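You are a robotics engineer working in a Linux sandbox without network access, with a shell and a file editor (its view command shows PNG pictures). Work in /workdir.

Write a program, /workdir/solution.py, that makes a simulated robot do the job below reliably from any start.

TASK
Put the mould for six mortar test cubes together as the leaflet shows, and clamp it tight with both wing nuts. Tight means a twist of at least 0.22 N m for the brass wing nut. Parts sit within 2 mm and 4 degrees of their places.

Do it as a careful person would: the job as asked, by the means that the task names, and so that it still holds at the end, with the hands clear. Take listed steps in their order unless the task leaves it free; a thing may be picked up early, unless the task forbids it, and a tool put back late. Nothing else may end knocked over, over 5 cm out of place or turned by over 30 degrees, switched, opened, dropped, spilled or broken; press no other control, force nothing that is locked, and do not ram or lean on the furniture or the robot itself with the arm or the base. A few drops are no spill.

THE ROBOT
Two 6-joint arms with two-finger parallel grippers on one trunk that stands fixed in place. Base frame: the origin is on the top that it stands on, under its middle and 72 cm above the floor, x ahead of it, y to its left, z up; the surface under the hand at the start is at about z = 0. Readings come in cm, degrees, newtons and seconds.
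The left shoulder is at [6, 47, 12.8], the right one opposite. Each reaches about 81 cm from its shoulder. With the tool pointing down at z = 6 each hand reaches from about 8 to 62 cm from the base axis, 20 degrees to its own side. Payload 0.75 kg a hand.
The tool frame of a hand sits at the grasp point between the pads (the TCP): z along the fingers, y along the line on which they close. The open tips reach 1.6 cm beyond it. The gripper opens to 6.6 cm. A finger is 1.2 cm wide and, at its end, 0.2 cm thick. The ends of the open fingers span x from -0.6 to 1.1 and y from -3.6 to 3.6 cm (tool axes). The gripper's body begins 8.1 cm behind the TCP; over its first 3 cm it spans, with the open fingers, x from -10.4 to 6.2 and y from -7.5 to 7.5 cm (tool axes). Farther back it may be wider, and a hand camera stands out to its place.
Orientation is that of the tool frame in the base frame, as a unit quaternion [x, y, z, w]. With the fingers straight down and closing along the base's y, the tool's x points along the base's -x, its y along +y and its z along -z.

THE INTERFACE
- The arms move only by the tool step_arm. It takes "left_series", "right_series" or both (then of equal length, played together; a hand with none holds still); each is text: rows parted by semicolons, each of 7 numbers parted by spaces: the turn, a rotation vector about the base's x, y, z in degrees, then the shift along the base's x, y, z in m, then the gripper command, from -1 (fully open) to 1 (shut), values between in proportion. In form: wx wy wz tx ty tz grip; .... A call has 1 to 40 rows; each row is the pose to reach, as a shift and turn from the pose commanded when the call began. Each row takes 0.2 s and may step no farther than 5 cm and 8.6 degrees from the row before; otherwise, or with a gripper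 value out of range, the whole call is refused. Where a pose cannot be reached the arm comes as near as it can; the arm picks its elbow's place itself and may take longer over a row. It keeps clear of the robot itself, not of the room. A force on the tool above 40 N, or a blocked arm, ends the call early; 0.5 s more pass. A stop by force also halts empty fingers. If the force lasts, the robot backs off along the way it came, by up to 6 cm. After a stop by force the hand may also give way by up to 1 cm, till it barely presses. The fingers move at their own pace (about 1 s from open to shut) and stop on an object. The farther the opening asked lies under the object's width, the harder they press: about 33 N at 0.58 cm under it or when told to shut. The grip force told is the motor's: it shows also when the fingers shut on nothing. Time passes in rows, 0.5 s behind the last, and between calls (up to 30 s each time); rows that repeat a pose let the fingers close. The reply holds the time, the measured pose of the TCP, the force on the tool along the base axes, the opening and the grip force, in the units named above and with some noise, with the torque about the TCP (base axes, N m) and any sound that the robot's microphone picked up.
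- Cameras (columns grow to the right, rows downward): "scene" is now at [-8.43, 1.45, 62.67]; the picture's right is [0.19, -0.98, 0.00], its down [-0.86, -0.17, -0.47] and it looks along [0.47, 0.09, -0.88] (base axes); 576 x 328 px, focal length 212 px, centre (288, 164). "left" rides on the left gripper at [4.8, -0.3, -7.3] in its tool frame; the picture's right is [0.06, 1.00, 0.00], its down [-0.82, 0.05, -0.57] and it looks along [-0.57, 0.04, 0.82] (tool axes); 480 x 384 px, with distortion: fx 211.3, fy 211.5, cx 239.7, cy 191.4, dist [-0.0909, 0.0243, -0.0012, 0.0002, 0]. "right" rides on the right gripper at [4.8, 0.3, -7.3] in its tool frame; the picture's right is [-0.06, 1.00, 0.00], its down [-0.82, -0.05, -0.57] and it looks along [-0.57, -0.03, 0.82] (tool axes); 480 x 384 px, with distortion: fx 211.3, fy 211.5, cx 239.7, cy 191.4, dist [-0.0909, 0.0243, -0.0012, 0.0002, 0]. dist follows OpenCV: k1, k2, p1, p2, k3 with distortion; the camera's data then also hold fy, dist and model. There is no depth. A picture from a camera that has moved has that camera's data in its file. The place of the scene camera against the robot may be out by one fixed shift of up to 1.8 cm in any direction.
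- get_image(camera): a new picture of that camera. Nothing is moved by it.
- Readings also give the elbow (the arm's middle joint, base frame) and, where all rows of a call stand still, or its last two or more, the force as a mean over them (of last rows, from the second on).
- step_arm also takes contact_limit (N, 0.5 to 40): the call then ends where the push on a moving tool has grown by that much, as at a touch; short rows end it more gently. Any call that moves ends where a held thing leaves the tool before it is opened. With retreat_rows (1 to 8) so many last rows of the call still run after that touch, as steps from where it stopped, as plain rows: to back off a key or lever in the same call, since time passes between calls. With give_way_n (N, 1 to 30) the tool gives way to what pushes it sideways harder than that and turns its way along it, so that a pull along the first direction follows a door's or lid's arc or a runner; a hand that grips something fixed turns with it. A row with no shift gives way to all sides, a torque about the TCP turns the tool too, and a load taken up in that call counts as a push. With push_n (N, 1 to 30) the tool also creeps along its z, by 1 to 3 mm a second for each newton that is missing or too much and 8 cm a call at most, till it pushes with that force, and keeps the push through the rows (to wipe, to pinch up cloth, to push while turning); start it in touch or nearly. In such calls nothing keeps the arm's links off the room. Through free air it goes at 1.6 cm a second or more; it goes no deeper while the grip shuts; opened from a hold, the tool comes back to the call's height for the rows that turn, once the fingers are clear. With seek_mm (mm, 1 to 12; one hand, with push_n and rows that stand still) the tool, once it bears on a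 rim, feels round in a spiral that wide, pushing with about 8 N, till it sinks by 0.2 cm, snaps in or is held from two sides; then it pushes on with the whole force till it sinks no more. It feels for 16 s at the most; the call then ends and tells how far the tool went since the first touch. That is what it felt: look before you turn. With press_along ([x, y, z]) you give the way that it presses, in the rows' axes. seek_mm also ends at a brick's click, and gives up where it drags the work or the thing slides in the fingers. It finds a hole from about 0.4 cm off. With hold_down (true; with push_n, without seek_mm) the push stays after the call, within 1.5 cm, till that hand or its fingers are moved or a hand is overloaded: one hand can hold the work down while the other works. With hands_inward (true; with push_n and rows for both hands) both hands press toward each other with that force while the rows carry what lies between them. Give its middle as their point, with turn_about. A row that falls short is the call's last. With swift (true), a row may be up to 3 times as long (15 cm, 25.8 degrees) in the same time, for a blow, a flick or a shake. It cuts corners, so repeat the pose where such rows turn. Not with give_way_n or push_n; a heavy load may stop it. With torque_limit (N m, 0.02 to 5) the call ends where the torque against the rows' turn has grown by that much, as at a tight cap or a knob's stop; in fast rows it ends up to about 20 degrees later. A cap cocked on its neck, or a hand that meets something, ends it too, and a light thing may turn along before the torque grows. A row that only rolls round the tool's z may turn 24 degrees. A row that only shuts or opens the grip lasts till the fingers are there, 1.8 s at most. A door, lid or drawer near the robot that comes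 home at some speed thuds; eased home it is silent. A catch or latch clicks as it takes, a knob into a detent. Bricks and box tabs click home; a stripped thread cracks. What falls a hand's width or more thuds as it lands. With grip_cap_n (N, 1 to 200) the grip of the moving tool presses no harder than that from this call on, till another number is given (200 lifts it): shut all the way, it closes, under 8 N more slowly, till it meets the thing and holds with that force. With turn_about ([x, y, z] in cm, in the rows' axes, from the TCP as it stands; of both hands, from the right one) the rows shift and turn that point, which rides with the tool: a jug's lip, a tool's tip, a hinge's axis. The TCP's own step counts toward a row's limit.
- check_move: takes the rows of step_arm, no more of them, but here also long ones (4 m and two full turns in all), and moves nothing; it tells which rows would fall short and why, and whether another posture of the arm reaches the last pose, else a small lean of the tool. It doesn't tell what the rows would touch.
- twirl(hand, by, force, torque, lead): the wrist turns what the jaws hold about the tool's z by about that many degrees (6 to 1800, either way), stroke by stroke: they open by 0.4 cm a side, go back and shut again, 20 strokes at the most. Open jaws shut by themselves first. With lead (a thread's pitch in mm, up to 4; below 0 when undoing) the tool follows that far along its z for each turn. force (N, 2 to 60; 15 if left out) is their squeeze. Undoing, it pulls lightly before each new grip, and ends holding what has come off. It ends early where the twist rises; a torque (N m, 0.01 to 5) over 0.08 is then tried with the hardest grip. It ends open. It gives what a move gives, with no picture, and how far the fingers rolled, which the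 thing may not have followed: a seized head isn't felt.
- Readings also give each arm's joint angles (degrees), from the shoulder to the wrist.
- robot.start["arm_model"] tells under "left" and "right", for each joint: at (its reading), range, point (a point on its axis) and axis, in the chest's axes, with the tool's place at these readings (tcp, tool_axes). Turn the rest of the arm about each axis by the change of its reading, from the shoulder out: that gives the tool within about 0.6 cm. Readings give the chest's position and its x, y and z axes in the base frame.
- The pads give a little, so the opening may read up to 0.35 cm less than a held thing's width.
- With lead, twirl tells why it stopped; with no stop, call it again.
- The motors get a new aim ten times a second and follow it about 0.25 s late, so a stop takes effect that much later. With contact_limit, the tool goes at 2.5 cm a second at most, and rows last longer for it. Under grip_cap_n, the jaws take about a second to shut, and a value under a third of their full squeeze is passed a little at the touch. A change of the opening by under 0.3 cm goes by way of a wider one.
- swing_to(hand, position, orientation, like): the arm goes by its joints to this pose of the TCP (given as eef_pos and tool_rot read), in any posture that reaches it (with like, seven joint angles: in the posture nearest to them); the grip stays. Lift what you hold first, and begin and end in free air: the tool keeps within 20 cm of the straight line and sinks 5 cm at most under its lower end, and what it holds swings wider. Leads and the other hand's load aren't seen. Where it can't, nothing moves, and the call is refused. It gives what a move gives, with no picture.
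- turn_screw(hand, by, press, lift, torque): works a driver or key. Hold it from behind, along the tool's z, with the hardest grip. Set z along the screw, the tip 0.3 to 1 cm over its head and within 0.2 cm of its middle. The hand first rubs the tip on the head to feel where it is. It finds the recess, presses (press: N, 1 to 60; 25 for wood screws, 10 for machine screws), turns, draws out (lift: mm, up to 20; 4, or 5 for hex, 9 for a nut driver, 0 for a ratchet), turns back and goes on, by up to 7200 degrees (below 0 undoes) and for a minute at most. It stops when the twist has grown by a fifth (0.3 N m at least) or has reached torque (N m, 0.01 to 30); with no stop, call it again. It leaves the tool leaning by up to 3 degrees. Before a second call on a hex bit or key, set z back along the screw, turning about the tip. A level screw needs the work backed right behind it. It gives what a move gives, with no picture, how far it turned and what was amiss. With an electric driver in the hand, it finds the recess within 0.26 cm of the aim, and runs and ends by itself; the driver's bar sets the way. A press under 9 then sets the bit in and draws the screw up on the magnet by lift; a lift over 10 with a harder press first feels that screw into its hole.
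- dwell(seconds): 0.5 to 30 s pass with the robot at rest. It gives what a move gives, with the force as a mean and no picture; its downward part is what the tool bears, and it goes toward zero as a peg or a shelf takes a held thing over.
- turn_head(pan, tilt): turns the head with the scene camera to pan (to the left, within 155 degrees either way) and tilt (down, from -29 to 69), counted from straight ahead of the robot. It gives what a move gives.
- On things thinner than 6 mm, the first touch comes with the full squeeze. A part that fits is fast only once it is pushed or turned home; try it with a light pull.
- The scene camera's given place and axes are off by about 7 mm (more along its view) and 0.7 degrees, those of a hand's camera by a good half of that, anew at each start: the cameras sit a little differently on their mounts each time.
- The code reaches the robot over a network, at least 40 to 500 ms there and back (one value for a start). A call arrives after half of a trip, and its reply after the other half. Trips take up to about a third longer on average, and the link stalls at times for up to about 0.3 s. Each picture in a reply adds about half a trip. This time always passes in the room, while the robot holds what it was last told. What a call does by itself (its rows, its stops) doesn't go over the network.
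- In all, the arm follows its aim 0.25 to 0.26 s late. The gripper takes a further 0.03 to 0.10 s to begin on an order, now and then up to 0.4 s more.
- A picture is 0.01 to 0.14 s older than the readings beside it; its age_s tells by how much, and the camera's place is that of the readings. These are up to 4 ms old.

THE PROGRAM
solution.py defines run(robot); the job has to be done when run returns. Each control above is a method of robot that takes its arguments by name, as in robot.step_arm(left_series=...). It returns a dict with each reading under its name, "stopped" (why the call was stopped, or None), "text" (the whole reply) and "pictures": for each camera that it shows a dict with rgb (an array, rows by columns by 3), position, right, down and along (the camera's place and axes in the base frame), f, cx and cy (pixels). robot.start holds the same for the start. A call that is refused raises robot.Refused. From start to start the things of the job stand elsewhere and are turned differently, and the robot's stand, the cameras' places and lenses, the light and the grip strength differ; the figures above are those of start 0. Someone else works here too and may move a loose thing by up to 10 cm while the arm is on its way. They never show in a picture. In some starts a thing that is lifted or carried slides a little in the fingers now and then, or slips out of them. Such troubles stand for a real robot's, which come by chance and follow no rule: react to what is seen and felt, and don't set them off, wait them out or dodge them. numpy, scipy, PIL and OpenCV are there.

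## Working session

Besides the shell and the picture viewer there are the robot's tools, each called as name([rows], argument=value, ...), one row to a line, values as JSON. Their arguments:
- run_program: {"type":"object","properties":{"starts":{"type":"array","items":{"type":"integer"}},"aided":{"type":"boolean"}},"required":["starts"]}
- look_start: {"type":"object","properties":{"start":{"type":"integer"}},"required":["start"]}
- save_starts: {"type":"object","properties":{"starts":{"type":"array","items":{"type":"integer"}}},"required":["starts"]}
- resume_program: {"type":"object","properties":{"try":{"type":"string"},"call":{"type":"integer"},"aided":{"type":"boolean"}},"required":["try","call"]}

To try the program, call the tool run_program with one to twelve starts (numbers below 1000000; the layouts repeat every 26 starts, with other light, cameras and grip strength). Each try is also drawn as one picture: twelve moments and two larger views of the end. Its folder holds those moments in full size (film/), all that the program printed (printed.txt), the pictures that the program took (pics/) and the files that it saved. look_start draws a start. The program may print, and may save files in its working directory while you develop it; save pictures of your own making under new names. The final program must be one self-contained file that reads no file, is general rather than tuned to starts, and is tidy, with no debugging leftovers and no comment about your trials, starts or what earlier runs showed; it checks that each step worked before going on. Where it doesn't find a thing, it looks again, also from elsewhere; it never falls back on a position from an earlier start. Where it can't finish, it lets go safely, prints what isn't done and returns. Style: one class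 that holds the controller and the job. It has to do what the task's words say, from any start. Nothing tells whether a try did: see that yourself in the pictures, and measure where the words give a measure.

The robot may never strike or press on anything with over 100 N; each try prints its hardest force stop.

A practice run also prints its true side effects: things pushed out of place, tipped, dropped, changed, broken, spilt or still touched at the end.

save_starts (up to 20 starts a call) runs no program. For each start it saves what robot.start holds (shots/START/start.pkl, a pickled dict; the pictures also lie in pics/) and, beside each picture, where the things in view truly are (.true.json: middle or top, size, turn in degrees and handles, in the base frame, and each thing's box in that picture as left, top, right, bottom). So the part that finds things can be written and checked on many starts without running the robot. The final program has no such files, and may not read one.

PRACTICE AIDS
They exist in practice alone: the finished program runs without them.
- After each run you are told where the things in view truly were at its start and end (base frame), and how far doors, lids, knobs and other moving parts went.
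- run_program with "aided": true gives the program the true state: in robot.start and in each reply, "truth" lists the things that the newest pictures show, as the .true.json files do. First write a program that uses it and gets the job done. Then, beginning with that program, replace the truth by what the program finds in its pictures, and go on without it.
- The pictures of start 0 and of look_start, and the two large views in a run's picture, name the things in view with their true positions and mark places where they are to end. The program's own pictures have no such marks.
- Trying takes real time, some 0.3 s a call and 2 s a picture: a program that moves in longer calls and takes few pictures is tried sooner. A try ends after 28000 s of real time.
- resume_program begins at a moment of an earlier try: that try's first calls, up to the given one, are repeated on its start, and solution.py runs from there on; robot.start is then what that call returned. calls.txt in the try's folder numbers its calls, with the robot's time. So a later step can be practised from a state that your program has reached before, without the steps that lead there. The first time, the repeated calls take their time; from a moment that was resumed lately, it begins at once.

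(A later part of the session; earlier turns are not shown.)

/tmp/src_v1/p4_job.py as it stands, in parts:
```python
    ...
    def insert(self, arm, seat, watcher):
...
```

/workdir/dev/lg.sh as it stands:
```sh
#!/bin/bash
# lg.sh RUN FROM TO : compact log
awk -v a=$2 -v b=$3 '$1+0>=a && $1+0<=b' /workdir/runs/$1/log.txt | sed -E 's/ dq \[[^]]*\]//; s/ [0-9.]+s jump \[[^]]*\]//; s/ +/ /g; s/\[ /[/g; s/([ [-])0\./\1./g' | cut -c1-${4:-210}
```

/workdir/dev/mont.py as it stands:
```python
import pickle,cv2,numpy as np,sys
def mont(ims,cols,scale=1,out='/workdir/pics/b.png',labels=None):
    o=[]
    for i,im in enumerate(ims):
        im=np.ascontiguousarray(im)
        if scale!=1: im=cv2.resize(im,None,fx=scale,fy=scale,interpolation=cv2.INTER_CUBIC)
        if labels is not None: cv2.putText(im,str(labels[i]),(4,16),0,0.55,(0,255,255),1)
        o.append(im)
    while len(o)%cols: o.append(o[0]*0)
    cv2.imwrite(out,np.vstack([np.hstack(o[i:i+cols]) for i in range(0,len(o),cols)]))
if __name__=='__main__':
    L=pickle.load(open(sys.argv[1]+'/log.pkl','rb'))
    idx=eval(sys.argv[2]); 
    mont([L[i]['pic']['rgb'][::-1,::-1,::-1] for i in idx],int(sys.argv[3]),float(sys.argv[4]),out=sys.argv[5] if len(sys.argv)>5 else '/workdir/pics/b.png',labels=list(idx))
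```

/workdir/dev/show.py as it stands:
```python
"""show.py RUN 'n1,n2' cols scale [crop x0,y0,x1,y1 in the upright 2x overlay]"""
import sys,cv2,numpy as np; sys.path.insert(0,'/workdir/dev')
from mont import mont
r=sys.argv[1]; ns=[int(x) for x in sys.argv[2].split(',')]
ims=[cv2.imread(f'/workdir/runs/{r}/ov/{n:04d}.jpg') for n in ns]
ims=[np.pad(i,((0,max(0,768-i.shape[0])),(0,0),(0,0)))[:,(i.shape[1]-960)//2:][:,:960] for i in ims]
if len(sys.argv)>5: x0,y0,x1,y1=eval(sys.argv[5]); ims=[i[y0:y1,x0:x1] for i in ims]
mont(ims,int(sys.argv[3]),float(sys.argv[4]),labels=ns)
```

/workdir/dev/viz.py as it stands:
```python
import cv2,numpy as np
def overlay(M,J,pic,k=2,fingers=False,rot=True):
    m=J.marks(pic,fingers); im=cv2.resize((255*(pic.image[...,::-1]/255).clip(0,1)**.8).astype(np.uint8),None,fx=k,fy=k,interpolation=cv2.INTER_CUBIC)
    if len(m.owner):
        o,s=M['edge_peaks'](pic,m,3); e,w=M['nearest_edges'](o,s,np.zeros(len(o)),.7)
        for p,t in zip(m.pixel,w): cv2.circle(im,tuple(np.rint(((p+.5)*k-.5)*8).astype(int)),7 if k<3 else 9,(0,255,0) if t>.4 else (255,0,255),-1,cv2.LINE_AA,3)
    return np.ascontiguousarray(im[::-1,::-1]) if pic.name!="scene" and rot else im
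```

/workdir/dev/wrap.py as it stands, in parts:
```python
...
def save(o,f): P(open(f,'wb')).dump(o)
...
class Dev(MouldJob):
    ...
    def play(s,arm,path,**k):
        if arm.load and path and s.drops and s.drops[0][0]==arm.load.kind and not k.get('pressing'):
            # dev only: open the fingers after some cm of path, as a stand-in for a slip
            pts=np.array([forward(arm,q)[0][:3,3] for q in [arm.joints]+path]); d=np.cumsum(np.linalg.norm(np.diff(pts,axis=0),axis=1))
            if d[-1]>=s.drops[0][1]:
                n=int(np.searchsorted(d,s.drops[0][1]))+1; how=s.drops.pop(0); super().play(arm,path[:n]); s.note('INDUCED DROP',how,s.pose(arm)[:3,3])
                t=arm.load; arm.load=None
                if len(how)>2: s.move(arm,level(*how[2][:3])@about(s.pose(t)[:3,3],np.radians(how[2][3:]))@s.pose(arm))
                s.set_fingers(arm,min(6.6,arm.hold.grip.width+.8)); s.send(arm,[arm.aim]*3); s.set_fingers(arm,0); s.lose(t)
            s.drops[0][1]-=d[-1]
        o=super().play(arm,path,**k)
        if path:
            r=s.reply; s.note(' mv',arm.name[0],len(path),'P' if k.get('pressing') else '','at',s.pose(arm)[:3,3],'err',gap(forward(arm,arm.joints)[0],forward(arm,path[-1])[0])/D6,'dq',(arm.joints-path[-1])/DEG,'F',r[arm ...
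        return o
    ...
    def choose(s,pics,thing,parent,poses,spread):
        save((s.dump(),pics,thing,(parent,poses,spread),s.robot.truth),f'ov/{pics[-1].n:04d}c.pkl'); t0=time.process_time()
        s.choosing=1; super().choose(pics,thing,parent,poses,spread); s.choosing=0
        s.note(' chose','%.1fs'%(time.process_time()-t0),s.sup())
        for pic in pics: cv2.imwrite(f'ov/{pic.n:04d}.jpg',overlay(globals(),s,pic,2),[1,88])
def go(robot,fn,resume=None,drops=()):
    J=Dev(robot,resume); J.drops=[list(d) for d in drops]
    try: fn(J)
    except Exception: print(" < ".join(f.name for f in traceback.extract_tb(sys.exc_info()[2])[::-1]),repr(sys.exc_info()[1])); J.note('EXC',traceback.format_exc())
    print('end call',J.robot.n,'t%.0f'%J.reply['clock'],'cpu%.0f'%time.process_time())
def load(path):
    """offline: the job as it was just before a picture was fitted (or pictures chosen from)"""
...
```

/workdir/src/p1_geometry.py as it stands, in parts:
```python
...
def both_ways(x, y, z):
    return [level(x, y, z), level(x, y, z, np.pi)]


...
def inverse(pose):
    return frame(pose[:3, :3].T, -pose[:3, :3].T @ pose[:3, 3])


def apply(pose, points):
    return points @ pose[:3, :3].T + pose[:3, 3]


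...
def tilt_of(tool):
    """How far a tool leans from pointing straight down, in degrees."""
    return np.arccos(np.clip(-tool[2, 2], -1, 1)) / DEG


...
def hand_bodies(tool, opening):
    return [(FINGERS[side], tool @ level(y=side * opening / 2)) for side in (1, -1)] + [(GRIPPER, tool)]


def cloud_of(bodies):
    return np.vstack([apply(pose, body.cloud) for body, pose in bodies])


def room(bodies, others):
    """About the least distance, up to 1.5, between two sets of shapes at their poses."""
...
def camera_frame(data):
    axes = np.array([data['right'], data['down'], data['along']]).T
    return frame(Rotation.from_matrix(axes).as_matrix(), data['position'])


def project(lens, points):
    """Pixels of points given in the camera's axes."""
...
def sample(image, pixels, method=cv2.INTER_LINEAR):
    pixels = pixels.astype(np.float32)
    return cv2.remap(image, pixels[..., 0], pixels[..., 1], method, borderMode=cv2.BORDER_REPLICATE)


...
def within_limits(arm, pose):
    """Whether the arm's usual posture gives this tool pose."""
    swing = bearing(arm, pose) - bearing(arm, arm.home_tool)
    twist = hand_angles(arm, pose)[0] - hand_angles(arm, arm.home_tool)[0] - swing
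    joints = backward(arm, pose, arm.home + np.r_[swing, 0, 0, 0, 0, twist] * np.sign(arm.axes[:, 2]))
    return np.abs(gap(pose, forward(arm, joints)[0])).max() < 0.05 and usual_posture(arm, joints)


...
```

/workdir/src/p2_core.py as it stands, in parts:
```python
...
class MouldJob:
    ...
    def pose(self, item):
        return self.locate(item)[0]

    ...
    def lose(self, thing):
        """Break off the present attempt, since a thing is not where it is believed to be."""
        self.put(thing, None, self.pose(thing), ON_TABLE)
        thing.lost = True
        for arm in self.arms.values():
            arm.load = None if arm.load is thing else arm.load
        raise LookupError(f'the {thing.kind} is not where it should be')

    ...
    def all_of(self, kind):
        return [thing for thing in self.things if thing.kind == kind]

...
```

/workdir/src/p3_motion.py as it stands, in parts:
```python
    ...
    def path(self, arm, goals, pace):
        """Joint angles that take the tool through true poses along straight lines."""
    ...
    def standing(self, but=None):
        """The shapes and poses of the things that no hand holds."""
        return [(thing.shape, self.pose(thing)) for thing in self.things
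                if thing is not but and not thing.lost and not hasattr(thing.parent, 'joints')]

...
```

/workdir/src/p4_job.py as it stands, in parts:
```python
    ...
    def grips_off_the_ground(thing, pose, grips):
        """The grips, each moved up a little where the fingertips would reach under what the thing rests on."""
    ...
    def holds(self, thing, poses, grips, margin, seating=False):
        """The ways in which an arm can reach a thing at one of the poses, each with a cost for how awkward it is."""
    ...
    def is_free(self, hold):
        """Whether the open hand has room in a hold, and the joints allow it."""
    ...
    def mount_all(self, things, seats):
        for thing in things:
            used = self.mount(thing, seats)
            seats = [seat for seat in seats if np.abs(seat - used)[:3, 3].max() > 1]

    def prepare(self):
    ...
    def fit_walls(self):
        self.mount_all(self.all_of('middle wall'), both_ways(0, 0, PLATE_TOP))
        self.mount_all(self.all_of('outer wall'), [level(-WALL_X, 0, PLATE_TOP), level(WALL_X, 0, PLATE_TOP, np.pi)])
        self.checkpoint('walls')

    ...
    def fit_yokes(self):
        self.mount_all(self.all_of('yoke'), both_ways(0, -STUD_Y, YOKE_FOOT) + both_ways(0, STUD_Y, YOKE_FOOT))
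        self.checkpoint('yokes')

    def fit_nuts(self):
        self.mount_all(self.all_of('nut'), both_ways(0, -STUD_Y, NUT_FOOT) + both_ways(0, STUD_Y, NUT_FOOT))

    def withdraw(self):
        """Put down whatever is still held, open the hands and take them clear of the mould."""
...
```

```bash
cd /workdir; sed -i 's/about(s.pose(t)\[:3,3\],np.radians(how\[2\]\[3:\]))/about(s.pose(t)[:3,3],s.pose(t)[:3,:3]@np.radians(how[2][3:]))/' dev/wrap.py
cat >> dev/wrap.py <<'E'
def which(robot):
    for n in range(40):
        s=pickle.load(open(f'/workdir/shots/{n}/start.pkl','rb'))
        if np.abs(np.array(s['pictures']['scene']['position'])-robot.start['pictures']['scene']['position']).max()<.02: return n
E
cat > solution.py <<'E'
import sys; sys.path.insert(0,'/workdir/dev')
from wrap import *
def nuts(J): J.prepare(); J.fit_walls(); J.fit_yokes(); J.fit_nuts(); J.withdraw(); print('DONE')
def walls(J): J.prepare(); J.fit_walls(); J.withdraw(); print('DONE')
def yokes(J): J.prepare(); J.fit_walls(); J.fit_yokes(); J.withdraw(); print('DONE')
def parts(J):
    J.prepare(); J.fit_walls(); ps=sorted(J.all_of('partition'), key=lambda t:J.pose(t)[0,3])
    J.mount_all(sorted(ps[:4],key=lambda t:J.pose(t)[1,3]),[s for y in GROOVES for s in both_ways(WALL_X/2,y,1)]); J.withdraw(); print('DONE')
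S={0:(nuts,[]),24:(nuts,[]),
   15:(nuts,[('yoke',8,(0,0,-3,55,0,0)),('nut',8,(4,-3,-3,50,0,0))]),
   2:(walls,[('middle wall',8,(0,0,-3,0,35,0)),('outer wall',8,(0,0,-3,0,-35,0))]),
   7:(parts,[('partition',8,(0,2,-1,20,0,0))]),
   10:(parts,[('partition',8,(0,13,-4,40,0,0))])}
def run(robot):
    n=which(robot); print(n); go(robot,S[n][0],drops=S[n][1])
E
```

```text
(no output)
```

run_program(starts=[0,24,15,2,7,10], aided=true)

```text
start 0: the program ran to its end; ended at 262 s after 136 calls; force stops 0; side effects: none; picture: runs/025_start0/film.png
truly, at the start (base frame, cm): mould base middle [27.7, 5.7, 4.1], turned -86.0 degrees; outer mould wall middle [23.7, 33.4, 2.5], turned -95.0 degrees; outer mould wall middle [28.0, 35.4, 2.5], turned -93.0 degrees; middle mould wall middle [36.3, 34.4, 2.5], turned -87.0 degrees; mould partition middle [19.2, -13.7, 2.9], turned -90.0 degrees; mould partition middle [19.2, -17.9, 2.9], turned -90.0 degrees; mould partition middle [19.2, -22.1, 2.9], turned -90.0 degrees; mould partition middle [19.2, -26.3, 2.9], turned -90.0 degrees; mould partition middle [27.8, -13.7, 2.9], turned -90.0 degrees; mould partition middle [27.8, -17.9, 2.9], turned -90.0 degrees; mould partition middle [27.8, -22.1, 2.9], turned -90.0 degrees; mould partition middle [27.8, -26.3, 2.9], turned -90.0 degrees; mould yoke middle [16.0, -32.6, 0.9], turned -95.0 degrees; mould yoke middle [33.3, -36.9, 0.9], turned -66.0 degrees; brass wing nut middle [12.1, 17.9, 1.2], turned -114.0 degrees; brass wing nut middle [12.4, 34.5, 1.2], turned -118.0 degrees
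truly, at the end (base frame, cm): mould base middle [27.7, 5.7, 4.1], turned -86.0 degrees; outer mould wall middle [21.6, 5.2, 3.5], turned -86.0 degrees; outer mould wall middle [33.9, 6.1, 3.5], turned 94.0 degrees; middle mould wall middle [27.8, 5.7, 3.5], turned -86.0 degrees; mould partition middle [19.2, -13.7, 2.9], turned -90.0 degrees; mould partition middle [19.2, -17.9, 2.9], turned -90.0 degrees; mould partition middle [19.2, -22.1, 2.9], turned -90.0 degrees; mould partition middle [19.2, -26.3, 2.9], turned -90.0 degrees; mould partition middle [27.8, -13.7, 2.9], turned -90.0 degrees; mould partition middle [27.8, -17.9, 2.9], turned -90.0 degrees; mould partition middle [27.8, -22.1, 2.9], turned -90.0 degrees; mould partition middle [27.8, -26.3, 2.9], turned -90.0 degrees; mould yoke middle [16.0, -32.6, 0.9], turned -95.0 degrees; mould yoke middle [33.3, -36.9, 0.9], turned -66.0 degrees; brass wing nut middle [12.1, 17.9, 1.2], turned -114.0 degrees; brass wing nut middle [12.4, 34.5, 1.2], turned -118.0 degrees
0
mount < mount_all < fit_yokes < nuts < go RuntimeError('the yoke goes astray again and again')
end call 136 t260 cpu69

start 24: the program ran to its end; ended at 268 s after 145 calls; force stops 0; side effects: none; picture: runs/025_start24/film.png
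truly, at the start (base frame, cm): mould base middle [25.5, 10.6, 4.1], turned -85.0 degrees; outer mould wall middle [26.3, 39.6, 2.5], turned -86.0 degrees; outer mould wall middle [34.7, 39.8, 2.5], turned -90.0 degrees; middle mould wall middle [48.5, 36.3, 2.5], turned -99.0 degrees; mould partition middle [24.2, -8.7, 2.9], turned -90.0 degrees; mould partition middle [24.2, -12.9, 2.9], turned -90.0 degrees; mould partition middle [24.2, -17.1, 2.9], turned -90.0 degrees; mould partition middle [24.2, -21.3, 2.9], turned -90.0 degrees; mould partition middle [32.8, -8.7, 2.9], turned -90.0 degrees; mould partition middle [32.8, -12.9, 2.9], turned -90.0 degrees; mould partition middle [32.8, -17.1, 2.9], turned -90.0 degrees; mould partition middle [32.8, -21.3, 2.9], turned -90.0 degrees; mould yoke middle [26.9, -28.0, 0.9], turned -94.0 degrees; mould yoke middle [21.1, -36.1, 0.9], turned -109.0 degrees; brass wing nut middle [19.4, 29.0, 1.2], turned -99.0 degrees; brass wing nut middle [18.6, 40.4, 1.2], turned -120.0 degrees
truly, at the end (base frame, cm): mould base middle [25.5, 10.6, 4.1], turned -85.0 degrees; outer mould wall middle [19.4, 10.1, 3.5], turned -85.0 degrees; outer mould wall middle [31.7, 11.1, 3.5], turned 94.0 degrees; middle mould wall middle [25.5, 10.5, 3.5], turned -86.0 degrees; mould partition middle [24.2, -8.7, 2.9], turned -90.0 degrees; mould partition middle [24.2, -12.9, 2.9], turned -90.0 degrees; mould partition middle [24.2, -17.1, 2.9], turned -90.0 degrees; mould partition middle [24.2, -21.3, 2.9], turned -90.0 degrees; mould partition middle [32.8, -8.7, 2.9], turned -90.0 degrees; mould partition middle [32.8, -12.9, 2.9], turned -90.0 degrees; mould partition middle [32.8, -17.1, 2.9], turned -90.0 degrees;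 mould partition middle [32.8, -21.3, 2.9], turned -90.0 degrees; mould yoke middle [26.9, -28.0, 0.9], turned -94.0 degrees; mould yoke middle [21.1, -36.1, 0.9], turned -109.0 degrees; brass wing nut middle [19.4, 29.0, 1.2], turned -99.0 degrees; brass wing nut middle [18.6, 40.4, 1.2], turned -120.0 degrees
24
mount < mount_all < fit_yokes < nuts < go RuntimeError('the yoke goes astray again and again')
end call 145 t265 cpu62

start 15: the program ran to its end; ended at 195 s after 98 calls; force stops 0; side effects: none; picture: runs/025_start15/film.png
truly, at the start (base frame, cm): mould base middle [26.0, 13.5, 4.1], turned -94.0 degrees; outer mould wall middle [25.3, 47.3, 2.5], turned -90.0 degrees; outer mould wall middle [40.6, 40.9, 2.5], turned -79.0 degrees; middle mould wall middle [32.0, 46.3, 2.5], turned -94.0 degrees; mould partition middle [19.2, -3.7, 2.9], turned -90.0 degrees; mould partition middle [19.2, -7.9, 2.9], turned -90.0 degrees; mould partition middle [19.2, -12.1, 2.9], turned -90.0 degrees; mould partition middle [19.2, -16.3, 2.9], turned -90.0 degrees; mould partition middle [27.8, -3.7, 2.9], turned -90.0 degrees; mould partition middle [27.8, -7.9, 2.9], turned -90.0 degrees; mould partition middle [27.8, -12.1, 2.9], turned -90.0 degrees; mould partition middle [27.8, -16.3, 2.9], turned -90.0 degrees; mould yoke middle [38.3, -23.6, 0.9], turned -93.0 degrees; mould yoke middle [17.5, -30.6, 0.9], turned -52.0 degrees; brass wing nut middle [13.2, 24.2, 1.2], turned -69.0 degrees; brass wing nut middle [3.7, 31.1, 1.2], turned -65.0 degrees
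truly, at the end (base frame, cm): mould base middle [26.0, 13.5, 4.1], turned -94.0 degrees; outer mould wall middle [25.3, 47.3, 2.5], turned -90.0 degrees; outer mould wall middle [19.9, 13.9, 3.5], turned -94.0 degrees; middle mould wall middle [26.0, 13.5, 3.5], turned -94.0 degrees; mould partition middle [19.2, -3.7, 2.9], turned -90.0 degrees; mould partition middle [19.2, -7.9, 2.9], turned -90.0 degrees; mould partition middle [19.2, -12.1, 2.9], turned -90.0 degrees; mould partition middle [19.2, -16.3, 2.9], turned -90.0 degrees; mould partition middle [27.8, -3.7, 2.9], turned -90.0 degrees; mould partition middle [27.8, -7.9, 2.9], turned -90.0 degrees; mould partition middle [27.8, -12.1, 2.9], turned -90.0 degrees; mould partition middle [27.8, -16.3, 2.9], turned -90.0 degrees; mould yoke middle [38.3, -23.6, 0.9], turned -93.0 degrees; mould yoke middle [17.5, -30.6, 0.9], turned -52.0 degrees; brass wing nut middle [13.2, 24.2, 1.2], turned -69.0 degrees; brass wing nut middle [3.7, 31.1, 1.2], turned -65.0 degrees
15
mount < mount_all < fit_walls < nuts < go RuntimeError('the outer wall goes astray again and again')
end call 98 t191 cpu60

start 2: the program ran to its end; ended at 110 s after 39 calls; force stops 0; side effects: mould middle is still touched; picture: runs/025_start2/film.png
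truly, at the start (base frame, cm): mould base middle [31.6, -0.7, 4.1], turned -97.0 degrees; outer mould wall middle [27.0, 31.5, 2.5], turned -92.0 degrees; outer mould wall middle [42.4, 29.1, 2.5], turned -83.0 degrees; middle mould wall middle [33.1, 30.8, 2.5], turned -86.0 degrees; mould partition middle [24.2, -18.7, 2.9], turned -90.0 degrees; mould partition middle [24.2, -22.9, 2.9], turned -90.0 degrees; mould partition middle [24.2, -27.1, 2.9], turned -90.0 degrees; mould partition middle [24.2, -31.3, 2.9], turned -90.0 degrees; mould partition middle [32.8, -18.7, 2.9], turned -90.0 degrees; mould partition middle [32.8, -22.9, 2.9], turned -90.0 degrees; mould partition middle [32.8, -27.1, 2.9], turned -90.0 degrees; mould partition middle [32.8, -31.3, 2.9], turned -90.0 degrees; mould yoke middle [39.1, -37.5, 0.9], turned -89.0 degrees; mould yoke middle [35.5, -46.6, 0.9], turned -102.0 degrees; brass wing nut middle [13.6, 15.9, 1.2], turned -112.0 degrees; brass wing nut middle [19.0, 18.8, 1.2], turned -76.0 degrees
truly, at the end (base frame, cm): mould base middle [31.6, -0.7, 4.1], turned -97.0 degrees; outer mould wall middle [27.0, 31.5, 2.5], turned -92.0 degrees; outer mould wall middle [42.4, 29.1, 2.5], turned -83.0 degrees; middle mould wall middle [33.0, 30.7, 11.6], turned -86.0 degrees; mould partition middle [24.2, -18.7, 2.9], turned -90.0 degrees; mould partition middle [24.2, -22.9, 2.9], turned -90.0 degrees; mould partition middle [24.2, -27.1, 2.9], turned -90.0 degrees; mould partition middle [24.2, -31.3, 2.9], turned -90.0 degrees; mould partition middle [32.8, -18.7, 2.9], turned -90.0 degrees; mould partition middle [32.8, -22.9, 2.9], turned -90.0 degrees; mould partition middle [32.8, -27.1, 2.9], turned -90.0 degrees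; mould partition middle [32.8, -31.3, 2.9], turned -90.0 degrees; mould yoke middle [39.1, -37.5, 0.9], turned -89.0 degrees; mould yoke middle [35.5, -46.6, 0.9], turned -102.0 degrees; brass wing nut middle [13.6, 15.9, 1.2], turned -112.0 degrees; brass wing nut middle [19.0, 18.8, 1.2], turned -76.0 degrees
2
note < play < move < travel < bring < mount < mount_all < fit_walls < walls < go ValueError('setting an array element with a sequence. The requested array has an inhomogeneous shape after 1 dimensions. The detected shape was (3,) + inhomogeneous part.')
end call 39 t110 cpu44

start 7: the program ran to its end; ended at 142 s after 53 calls; force stops 0; side effects: none; picture: runs/025_start7/film.png
truly, at the start (base frame, cm): mould base middle [31.4, -0.3, 4.1], turned -96.0 degrees; outer mould wall middle [28.9, 30.4, 2.5], turned -87.0 degrees; outer mould wall middle [41.6, 29.7, 2.5], turned -86.0 degrees; middle mould wall middle [49.3, 27.7, 2.5], turned -78.0 degrees; mould partition middle [24.2, -18.7, 2.9], turned -90.0 degrees; mould partition middle [24.2, -22.9, 2.9], turned -90.0 degrees; mould partition middle [24.2, -27.1, 2.9], turned -90.0 degrees; mould partition middle [24.2, -31.3, 2.9], turned -90.0 degrees; mould partition middle [32.8, -18.7, 2.9], turned -90.0 degrees; mould partition middle [32.8, -22.9, 2.9], turned -90.0 degrees; mould partition middle [32.8, -27.1, 2.9], turned -90.0 degrees; mould partition middle [32.8, -31.3, 2.9], turned -90.0 degrees; mould yoke middle [32.3, -38.1, 0.9], turned -91.0 degrees; mould yoke middle [37.9, -44.0, 0.9], turned -90.0 degrees; brass wing nut middle [18.4, 14.6, 1.2], turned -113.0 degrees; brass wing nut middle [14.7, 20.6, 1.2], turned -52.0 degrees
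truly, at the end (base frame, cm): mould base middle [31.4, -0.3, 4.1], turned -96.0 degrees; outer mould wall middle [28.9, 30.4, 2.5], turned -87.0 degrees; outer mould wall middle [41.5, 29.6, 2.5], turned -86.0 degrees; middle mould wall middle [46.0, 26.7, 0.6], turned -86.0 degrees; mould partition middle [24.2, -18.7, 2.9], turned -90.0 degrees; mould partition middle [24.2, -22.9, 2.9], turned -90.0 degrees; mould partition middle [24.2, -27.1, 2.9], turned -90.0 degrees; mould partition middle [24.2, -31.3, 2.9], turned -90.0 degrees; mould partition middle [32.8, -18.7, 2.9], turned -90.0 degrees; mould partition middle [32.8, -22.9, 2.9], turned -90.0 degrees; mould partition middle [32.8, -27.1, 2.9], turned -90.0 degrees; mould partition middle [32.8, -31.3, 2.9], turned -90.0 degrees; mould yoke middle [32.3, -38.1, 0.9], turned -91.0 degrees; mould yoke middle [37.9, -44.0, 0.9], turned -90.0 degrees; brass wing nut middle [18.4, 14.6, 1.2], turned -113.0 degrees; brass wing nut middle [14.7, 20.6, 1.2], turned -52.0 degrees
7
42 lost middle wall send
route < fetch < mount < mount_all < fit_walls < parts < go RuntimeError('no hand can bring the middle wall to its place')
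end call 53 t141 cpu55

start 10: the program ran to its end; ended at 294 s after 142 calls; force stops 0; side effects: mould partition is still touched; picture: runs/025_start10/film.png
truly, at the start (base frame, cm): mould base middle [30.9, -0.8, 4.1], turned -100.0 degrees; outer mould wall middle [27.4, 33.9, 2.5], turned -82.0 degrees; outer mould wall middle [33.8, 27.5, 2.5], turned -86.0 degrees; middle mould wall middle [46.0, 28.0, 2.5], turned -80.0 degrees; mould partition middle [24.2, -18.7, 2.9], turned -90.0 degrees; mould partition middle [24.2, -22.9, 2.9], turned -90.0 degrees; mould partition middle [24.2, -27.1, 2.9], turned -90.0 degrees; mould partition middle [24.2, -31.3, 2.9], turned -90.0 degrees; mould partition middle [32.8, -18.7, 2.9], turned -90.0 degrees; mould partition middle [32.8, -22.9, 2.9], turned -90.0 degrees; mould partition middle [32.8, -27.1, 2.9], turned -90.0 degrees; mould partition middle [32.8, -31.3, 2.9], turned -90.0 degrees; mould yoke middle [28.5, -37.4, 0.9], turned -100.0 degrees; mould yoke middle [29.6, -48.1, 0.9], turned -99.0 degrees; brass wing nut middle [16.0, 22.0, 1.2], turned -116.0 degrees; brass wing nut middle [16.1, 15.5, 1.2], turned -85.0 degrees
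truly, at the end (base frame, cm): mould base middle [30.9, -0.8, 4.1], turned -100.0 degrees; outer mould wall middle [36.9, -1.9, 3.5], turned 80.0 degrees; outer mould wall middle [24.8, 0.2, 3.5], turned -100.0 degrees; middle mould wall middle [30.9, -0.9, 3.5], turned -100.0 degrees; mould partition middle [24.2, -18.7, 2.9], turned -90.0 degrees; mould partition middle [24.2, -22.9, 2.9], turned -90.0 degrees; mould partition middle [24.2, -27.1, 2.9], turned -90.0 degrees; mould partition middle [24.0, -31.4, 11.7], turned -90.0 degrees; mould partition middle [32.8, -18.7, 2.9], turned -90.0 degrees; mould partition middle [32.8, -22.9, 2.9], turned -90.0 degrees; mould partition middle [32.8, -27.1, 2.9], turned -90.0 degrees; mould partition middle [32.8, -31.3, 2.9], turned -90.0 degrees; mould yoke middle [28.5, -37.4, 0.9], turned -100.0 degrees; mould yoke middle [29.6, -48.1, 0.9], turned -99.0 degrees; brass wing nut middle [16.0, 22.0, 1.2], turned -116.0 degrees; brass wing nut middle [16.1, 15.5, 1.2], turned -85.0 degrees
10
note < play < move < travel < bring < mount < mount_all < parts < go ValueError('setting an array element with a sequence. The requested array has an inhomogeneous shape after 1 dimensions. The detected shape was (3,) + inhomogeneous part.')
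end call 142 t294 cpu75
```

```bash
cd /workdir; sed -i 's/LookupError/InterruptedError/g' src/*.py; sed -i "s/s.note('INDUCED DROP',how,/s.note('INDUCED DROP',str(how),/" dev/wrap.py; python3 - <<'E'
import pickle
o=pickle.load(open('runs/024_start15/probe.pkl','rb')); 
for r in o[:1]+[x for x in o if x[5]=='-'][:1]+[x for x in o if x[5]=='24.0 '][:1]: print(r[-1][:700]); print('--')
E
dev/lg.sh 025_start7 36 60 220; python3 dev/show.py 025_start7 41,45,48,50,52 3 .55 2>&1 | tail -1; ls runs/025_start7/ov | tail -22 | tr '\n' ' '
```

```text
left hand would fall short: row 22, 23, 24, 25, 26, 27, 28, 29, 30, 31, 32, 33, 34, 35 (row 22: the arm would meet the robot's body; short by 0.4 cm and 0.0 degrees; no clear posture reaches the last pose from here)
--
every row is in reach
--
left hand would fall short: row 3, 4, 5, 34 (row 3: the arm would meet the other arm; short by 0.6 cm and 1.0 degrees; no clear posture reaches the last pose from here)
--
36 t105 see l mi10:89/151 ou12:87/74 
37 t107 grip middle wall 1.13 [-.03 -.07 .07 .37 -.03 -.09]
38 t107 see l mi10:90/138 ou12:89/62 l-held [.01 .01 -.08 .13 -.20 -.06] 
39 t111 mv l 7 at [49.22 27.24 5.74] err [-.22 .04 -.62 .07 .75 -.17] F [.60 .30 -11.60] 
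40 t111 see l mi10:89/138 ou12:89/100 l-held [.01 .01 -.08 .17 -.23 -.07] 
42 t116 LOST middle wall 10 [48.37 26.20 10.37] ['travel' 'move' 'play' 'play' 'send'] None
43 t120 mv l 14 at [24.74 22.38 34.70] err [-.27 .38 .69 -.80 -.63 -.23] F [1.30 -.60 -9.10] 
44 t123 mv r 10 at [25.09 -21.72 33.61] err [.09 .28 -.40 -.52 .92 -.06] F [-6.70 -11.80 -13.50] 
46 t124 see s pl0:89/99 pa2:86/12 pa3:87/12 pa4:80/12 pa5:79/12 pa6:82/12 pa7:82/12 pa8:85/12 pa9:79/12 ou11:89/84 ou12:88/74 yo13:78/35 yo14:78/36 nu15:75/15 nu16:87/16 
46 t124 leads [[.55 48.36 26.21 2.00] [.59 46.14 26.37 .60] [.55 44.76 25.55 2.50] [.47 47.49 26.81 2.50] [.47 49.17 27.12 .60] [.44 44.52 23.30 2.50] [.39 46.33 23.56 .60]]
47 t130 mv l 13 at [43.27 24.07 13.27] err [-.04 .10 -.09 -.13 .12 .35] F [-10.30 5.60 .00] 
49 t132 see l ou12:87/270 
50 t136 mv l 13 at [48.46 26.15 14.32] err [.03 -.03 -.28 .06 .05 -.08] F [-23.30 10.10 -7.40] 
51 t136 see l pl0:88/59 ou12:78/242 
52 t141 mv l 13 at [47.18 31.56 13.52] err [.14 -.01 .15 .40 -.35 .10] F [13.20 -4.00 -1.10] 
53 t141 see l pl0:54/25 ou11:90/92 ou12:85/164 yo13:80/14 
53 t141 found [[.92 46.50 25.91 .63] [.89 46.42 26.88 1.26] [.89 46.26 25.93 1.55] [.88 46.16 26.15 1.46]]
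53 t141 choose middle wall [254 257 215 219 227 253 210 213 -213 0 0]
53 t141 chose 5.6s mi10:86/625
53 t141 chosen True .86 [.02 -.06 -1.00 48.66 .00 1.00 -.06 26.56 1.00 -.00 .02 .56]
53 t141 EXC Traceback (most recent call last):
AttributeError: 'NoneType' object has no attribute 'shape'
0026.pkl 0028.jpg 0028.pkl 0031.jpg 0031.pkl 0034.jpg 0034.pkl 0036.jpg 0036.pkl 0038.jpg 0038.pkl 0040.jpg 0040.pkl 0046.jpg 0046.pkl 0049.jpg 0049.pkl 0051.jpg 0051.pkl 0053.jpg 0053.pkl 0053c.pkl 
```

```bash
cd /workdir; python3 dev/show.py 025_start7 46,49,51,53 2 .6; cat > /tmp/a.py <<'E'
import sys; sys.path.insert(0,'dev')
from wrap import *
J,pics,thing,ex=load('runs/025_start7/ov/0053c.pkl')
J.choose(pics,thing,*ex); save((J.__dict__|{'note':None,'calls':53},),'/tmp/j7.pkl')
print(J.pose(thing))
how=HANDLING[thing.kind]; pose=J.pose(thing); seats=both_ways(0,0,1); goals=[J.pose(J.plate)@s for s in seats]
moved=list(J.grips_off_the_ground(thing,pose,how.usual+how.other))
st=J.holds(thing,[pose],moved,.2); print(len(st))
J.clear_of_base=lambda *a:True
for h in st:
    T=h.pose@h.grip.pose; hand=hand_bodies(T,h.grip.opening)
    if h.grip.cost<=10: print(h.arm.name,'%.0f'%tilt_of(T),h.grip.width,h.grip.pose[:3,2],'%.2f'%cloud_of(hand)[:,2].min(),'own %.2f'%room(hand,[(thing.shape,pose)]),'oth %.2f'%room(hand,J.standing(but=thing)),within_limits(h.arm,T),J.is_free(h))
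E
python3 /tmp/a.py
```

```text
choose middle wall [ 254  257  215  219  227  253  210  213 -213    0    0]
[[ 0.02 -0.06 -1.00 48.66]
 [ 0.00  1.00 -0.06 26.56]
 [ 1.00 -0.00  0.02  0.56]
 [ 0.00  0.00  0.00  1.00]]
70
left 45 5.0 [-0.71  0.71  0.00] 0.06 own 0.80 oth -1.14 True False
left 30 5.0 [-0.87  0.50  0.00] 0.06 own 0.80 oth -0.82 True False
left 15 5.0 [-0.97  0.26  0.00] 0.06 own 0.80 oth -0.82 True False
left 1 5.0 [-1.00  0.00  0.00] 0.06 own 0.80 oth -0.76 True False
left 15 5.0 [-0.97 -0.26  0.00] 0.06 own 0.80 oth -0.80 True False
left 30 5.0 [-0.87 -0.50  0.00] 0.06 own 0.80 oth -0.83 True False
left 45 5.0 [-0.71 -0.71  0.00] -0.35 own 0.80 oth -0.73 True False
left 45 5.0 [-0.71  0.71  0.00] -0.31 own 0.80 oth -0.64 True False
left 30 5.0 [-0.87  0.50  0.00] 0.06 own 0.80 oth -0.80 True False
left 15 5.0 [-0.97  0.26  0.00] 0.06 own 0.80 oth -0.77 True False
left 1 5.0 [-1.00  0.00  0.00] 0.06 own 0.80 oth -0.81 True False
left 15 5.0 [-0.97 -0.26  0.00] 0.06 own 0.80 oth -0.83 True False
left 30 5.0 [-0.87 -0.50  0.00] 0.06 own 0.80 oth -0.86 True False
left 45 5.0 [-0.71 -0.71  0.00] 0.06 own 0.80 oth -1.19 True False
```

View /workdir/pics/b.png

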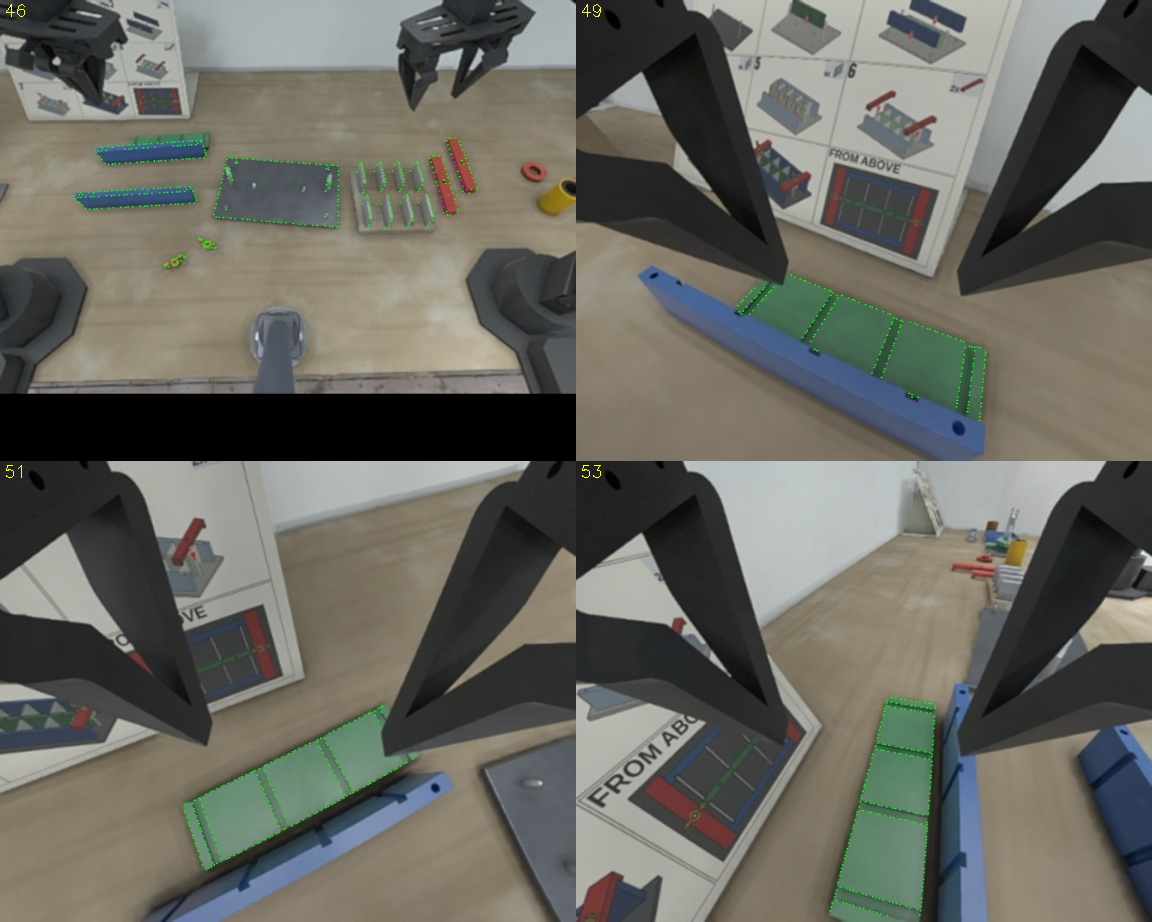

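```bash
cd /workdir; cat > /tmp/a.py <<'E'
import sys,json; sys.path.insert(0,'dev')
from wrap import *
from mont import mont
ims=[]
for n in (0,1,2,3,4,7,9,11,15,16,21,24):
    s=pickle.load(open(f'shots/{n}/start.pkl','rb')); d=s['pictures']['scene']; C=camera_frame(d)
    lens=Record(fx=d['f'],fy=d['f'],cx=d['cx'],cy=d['cy'],distortion=np.zeros(5))
    g=np.stack(np.meshgrid(np.arange(75,-75,-.4),np.arange(75,-12,-.4)),-1); P=np.stack([g[...,1],g[...,0],0*g[...,0]],-1)
    im=sample(d['rgb'][...,::-1].copy(),project(lens,apply(inverse(C),P)))
    for x in (0,50,60): im[int((75-x)/.4),::4]=(0,0,255)
    for y in (-40,0,40): im[::4,int((75-y)/.4)]=(0,0,255)
    cv2.putText(im,str(n),(5,210),0,.6,(0,255,255),2); ims.append(im)
cv2.imwrite('pics/b.png',np.vstack([np.hstack(ims[i:i+3]) for i in range(0,12,3)]))
E
python3 /tmp/a.py
```

```text
(no output)
```

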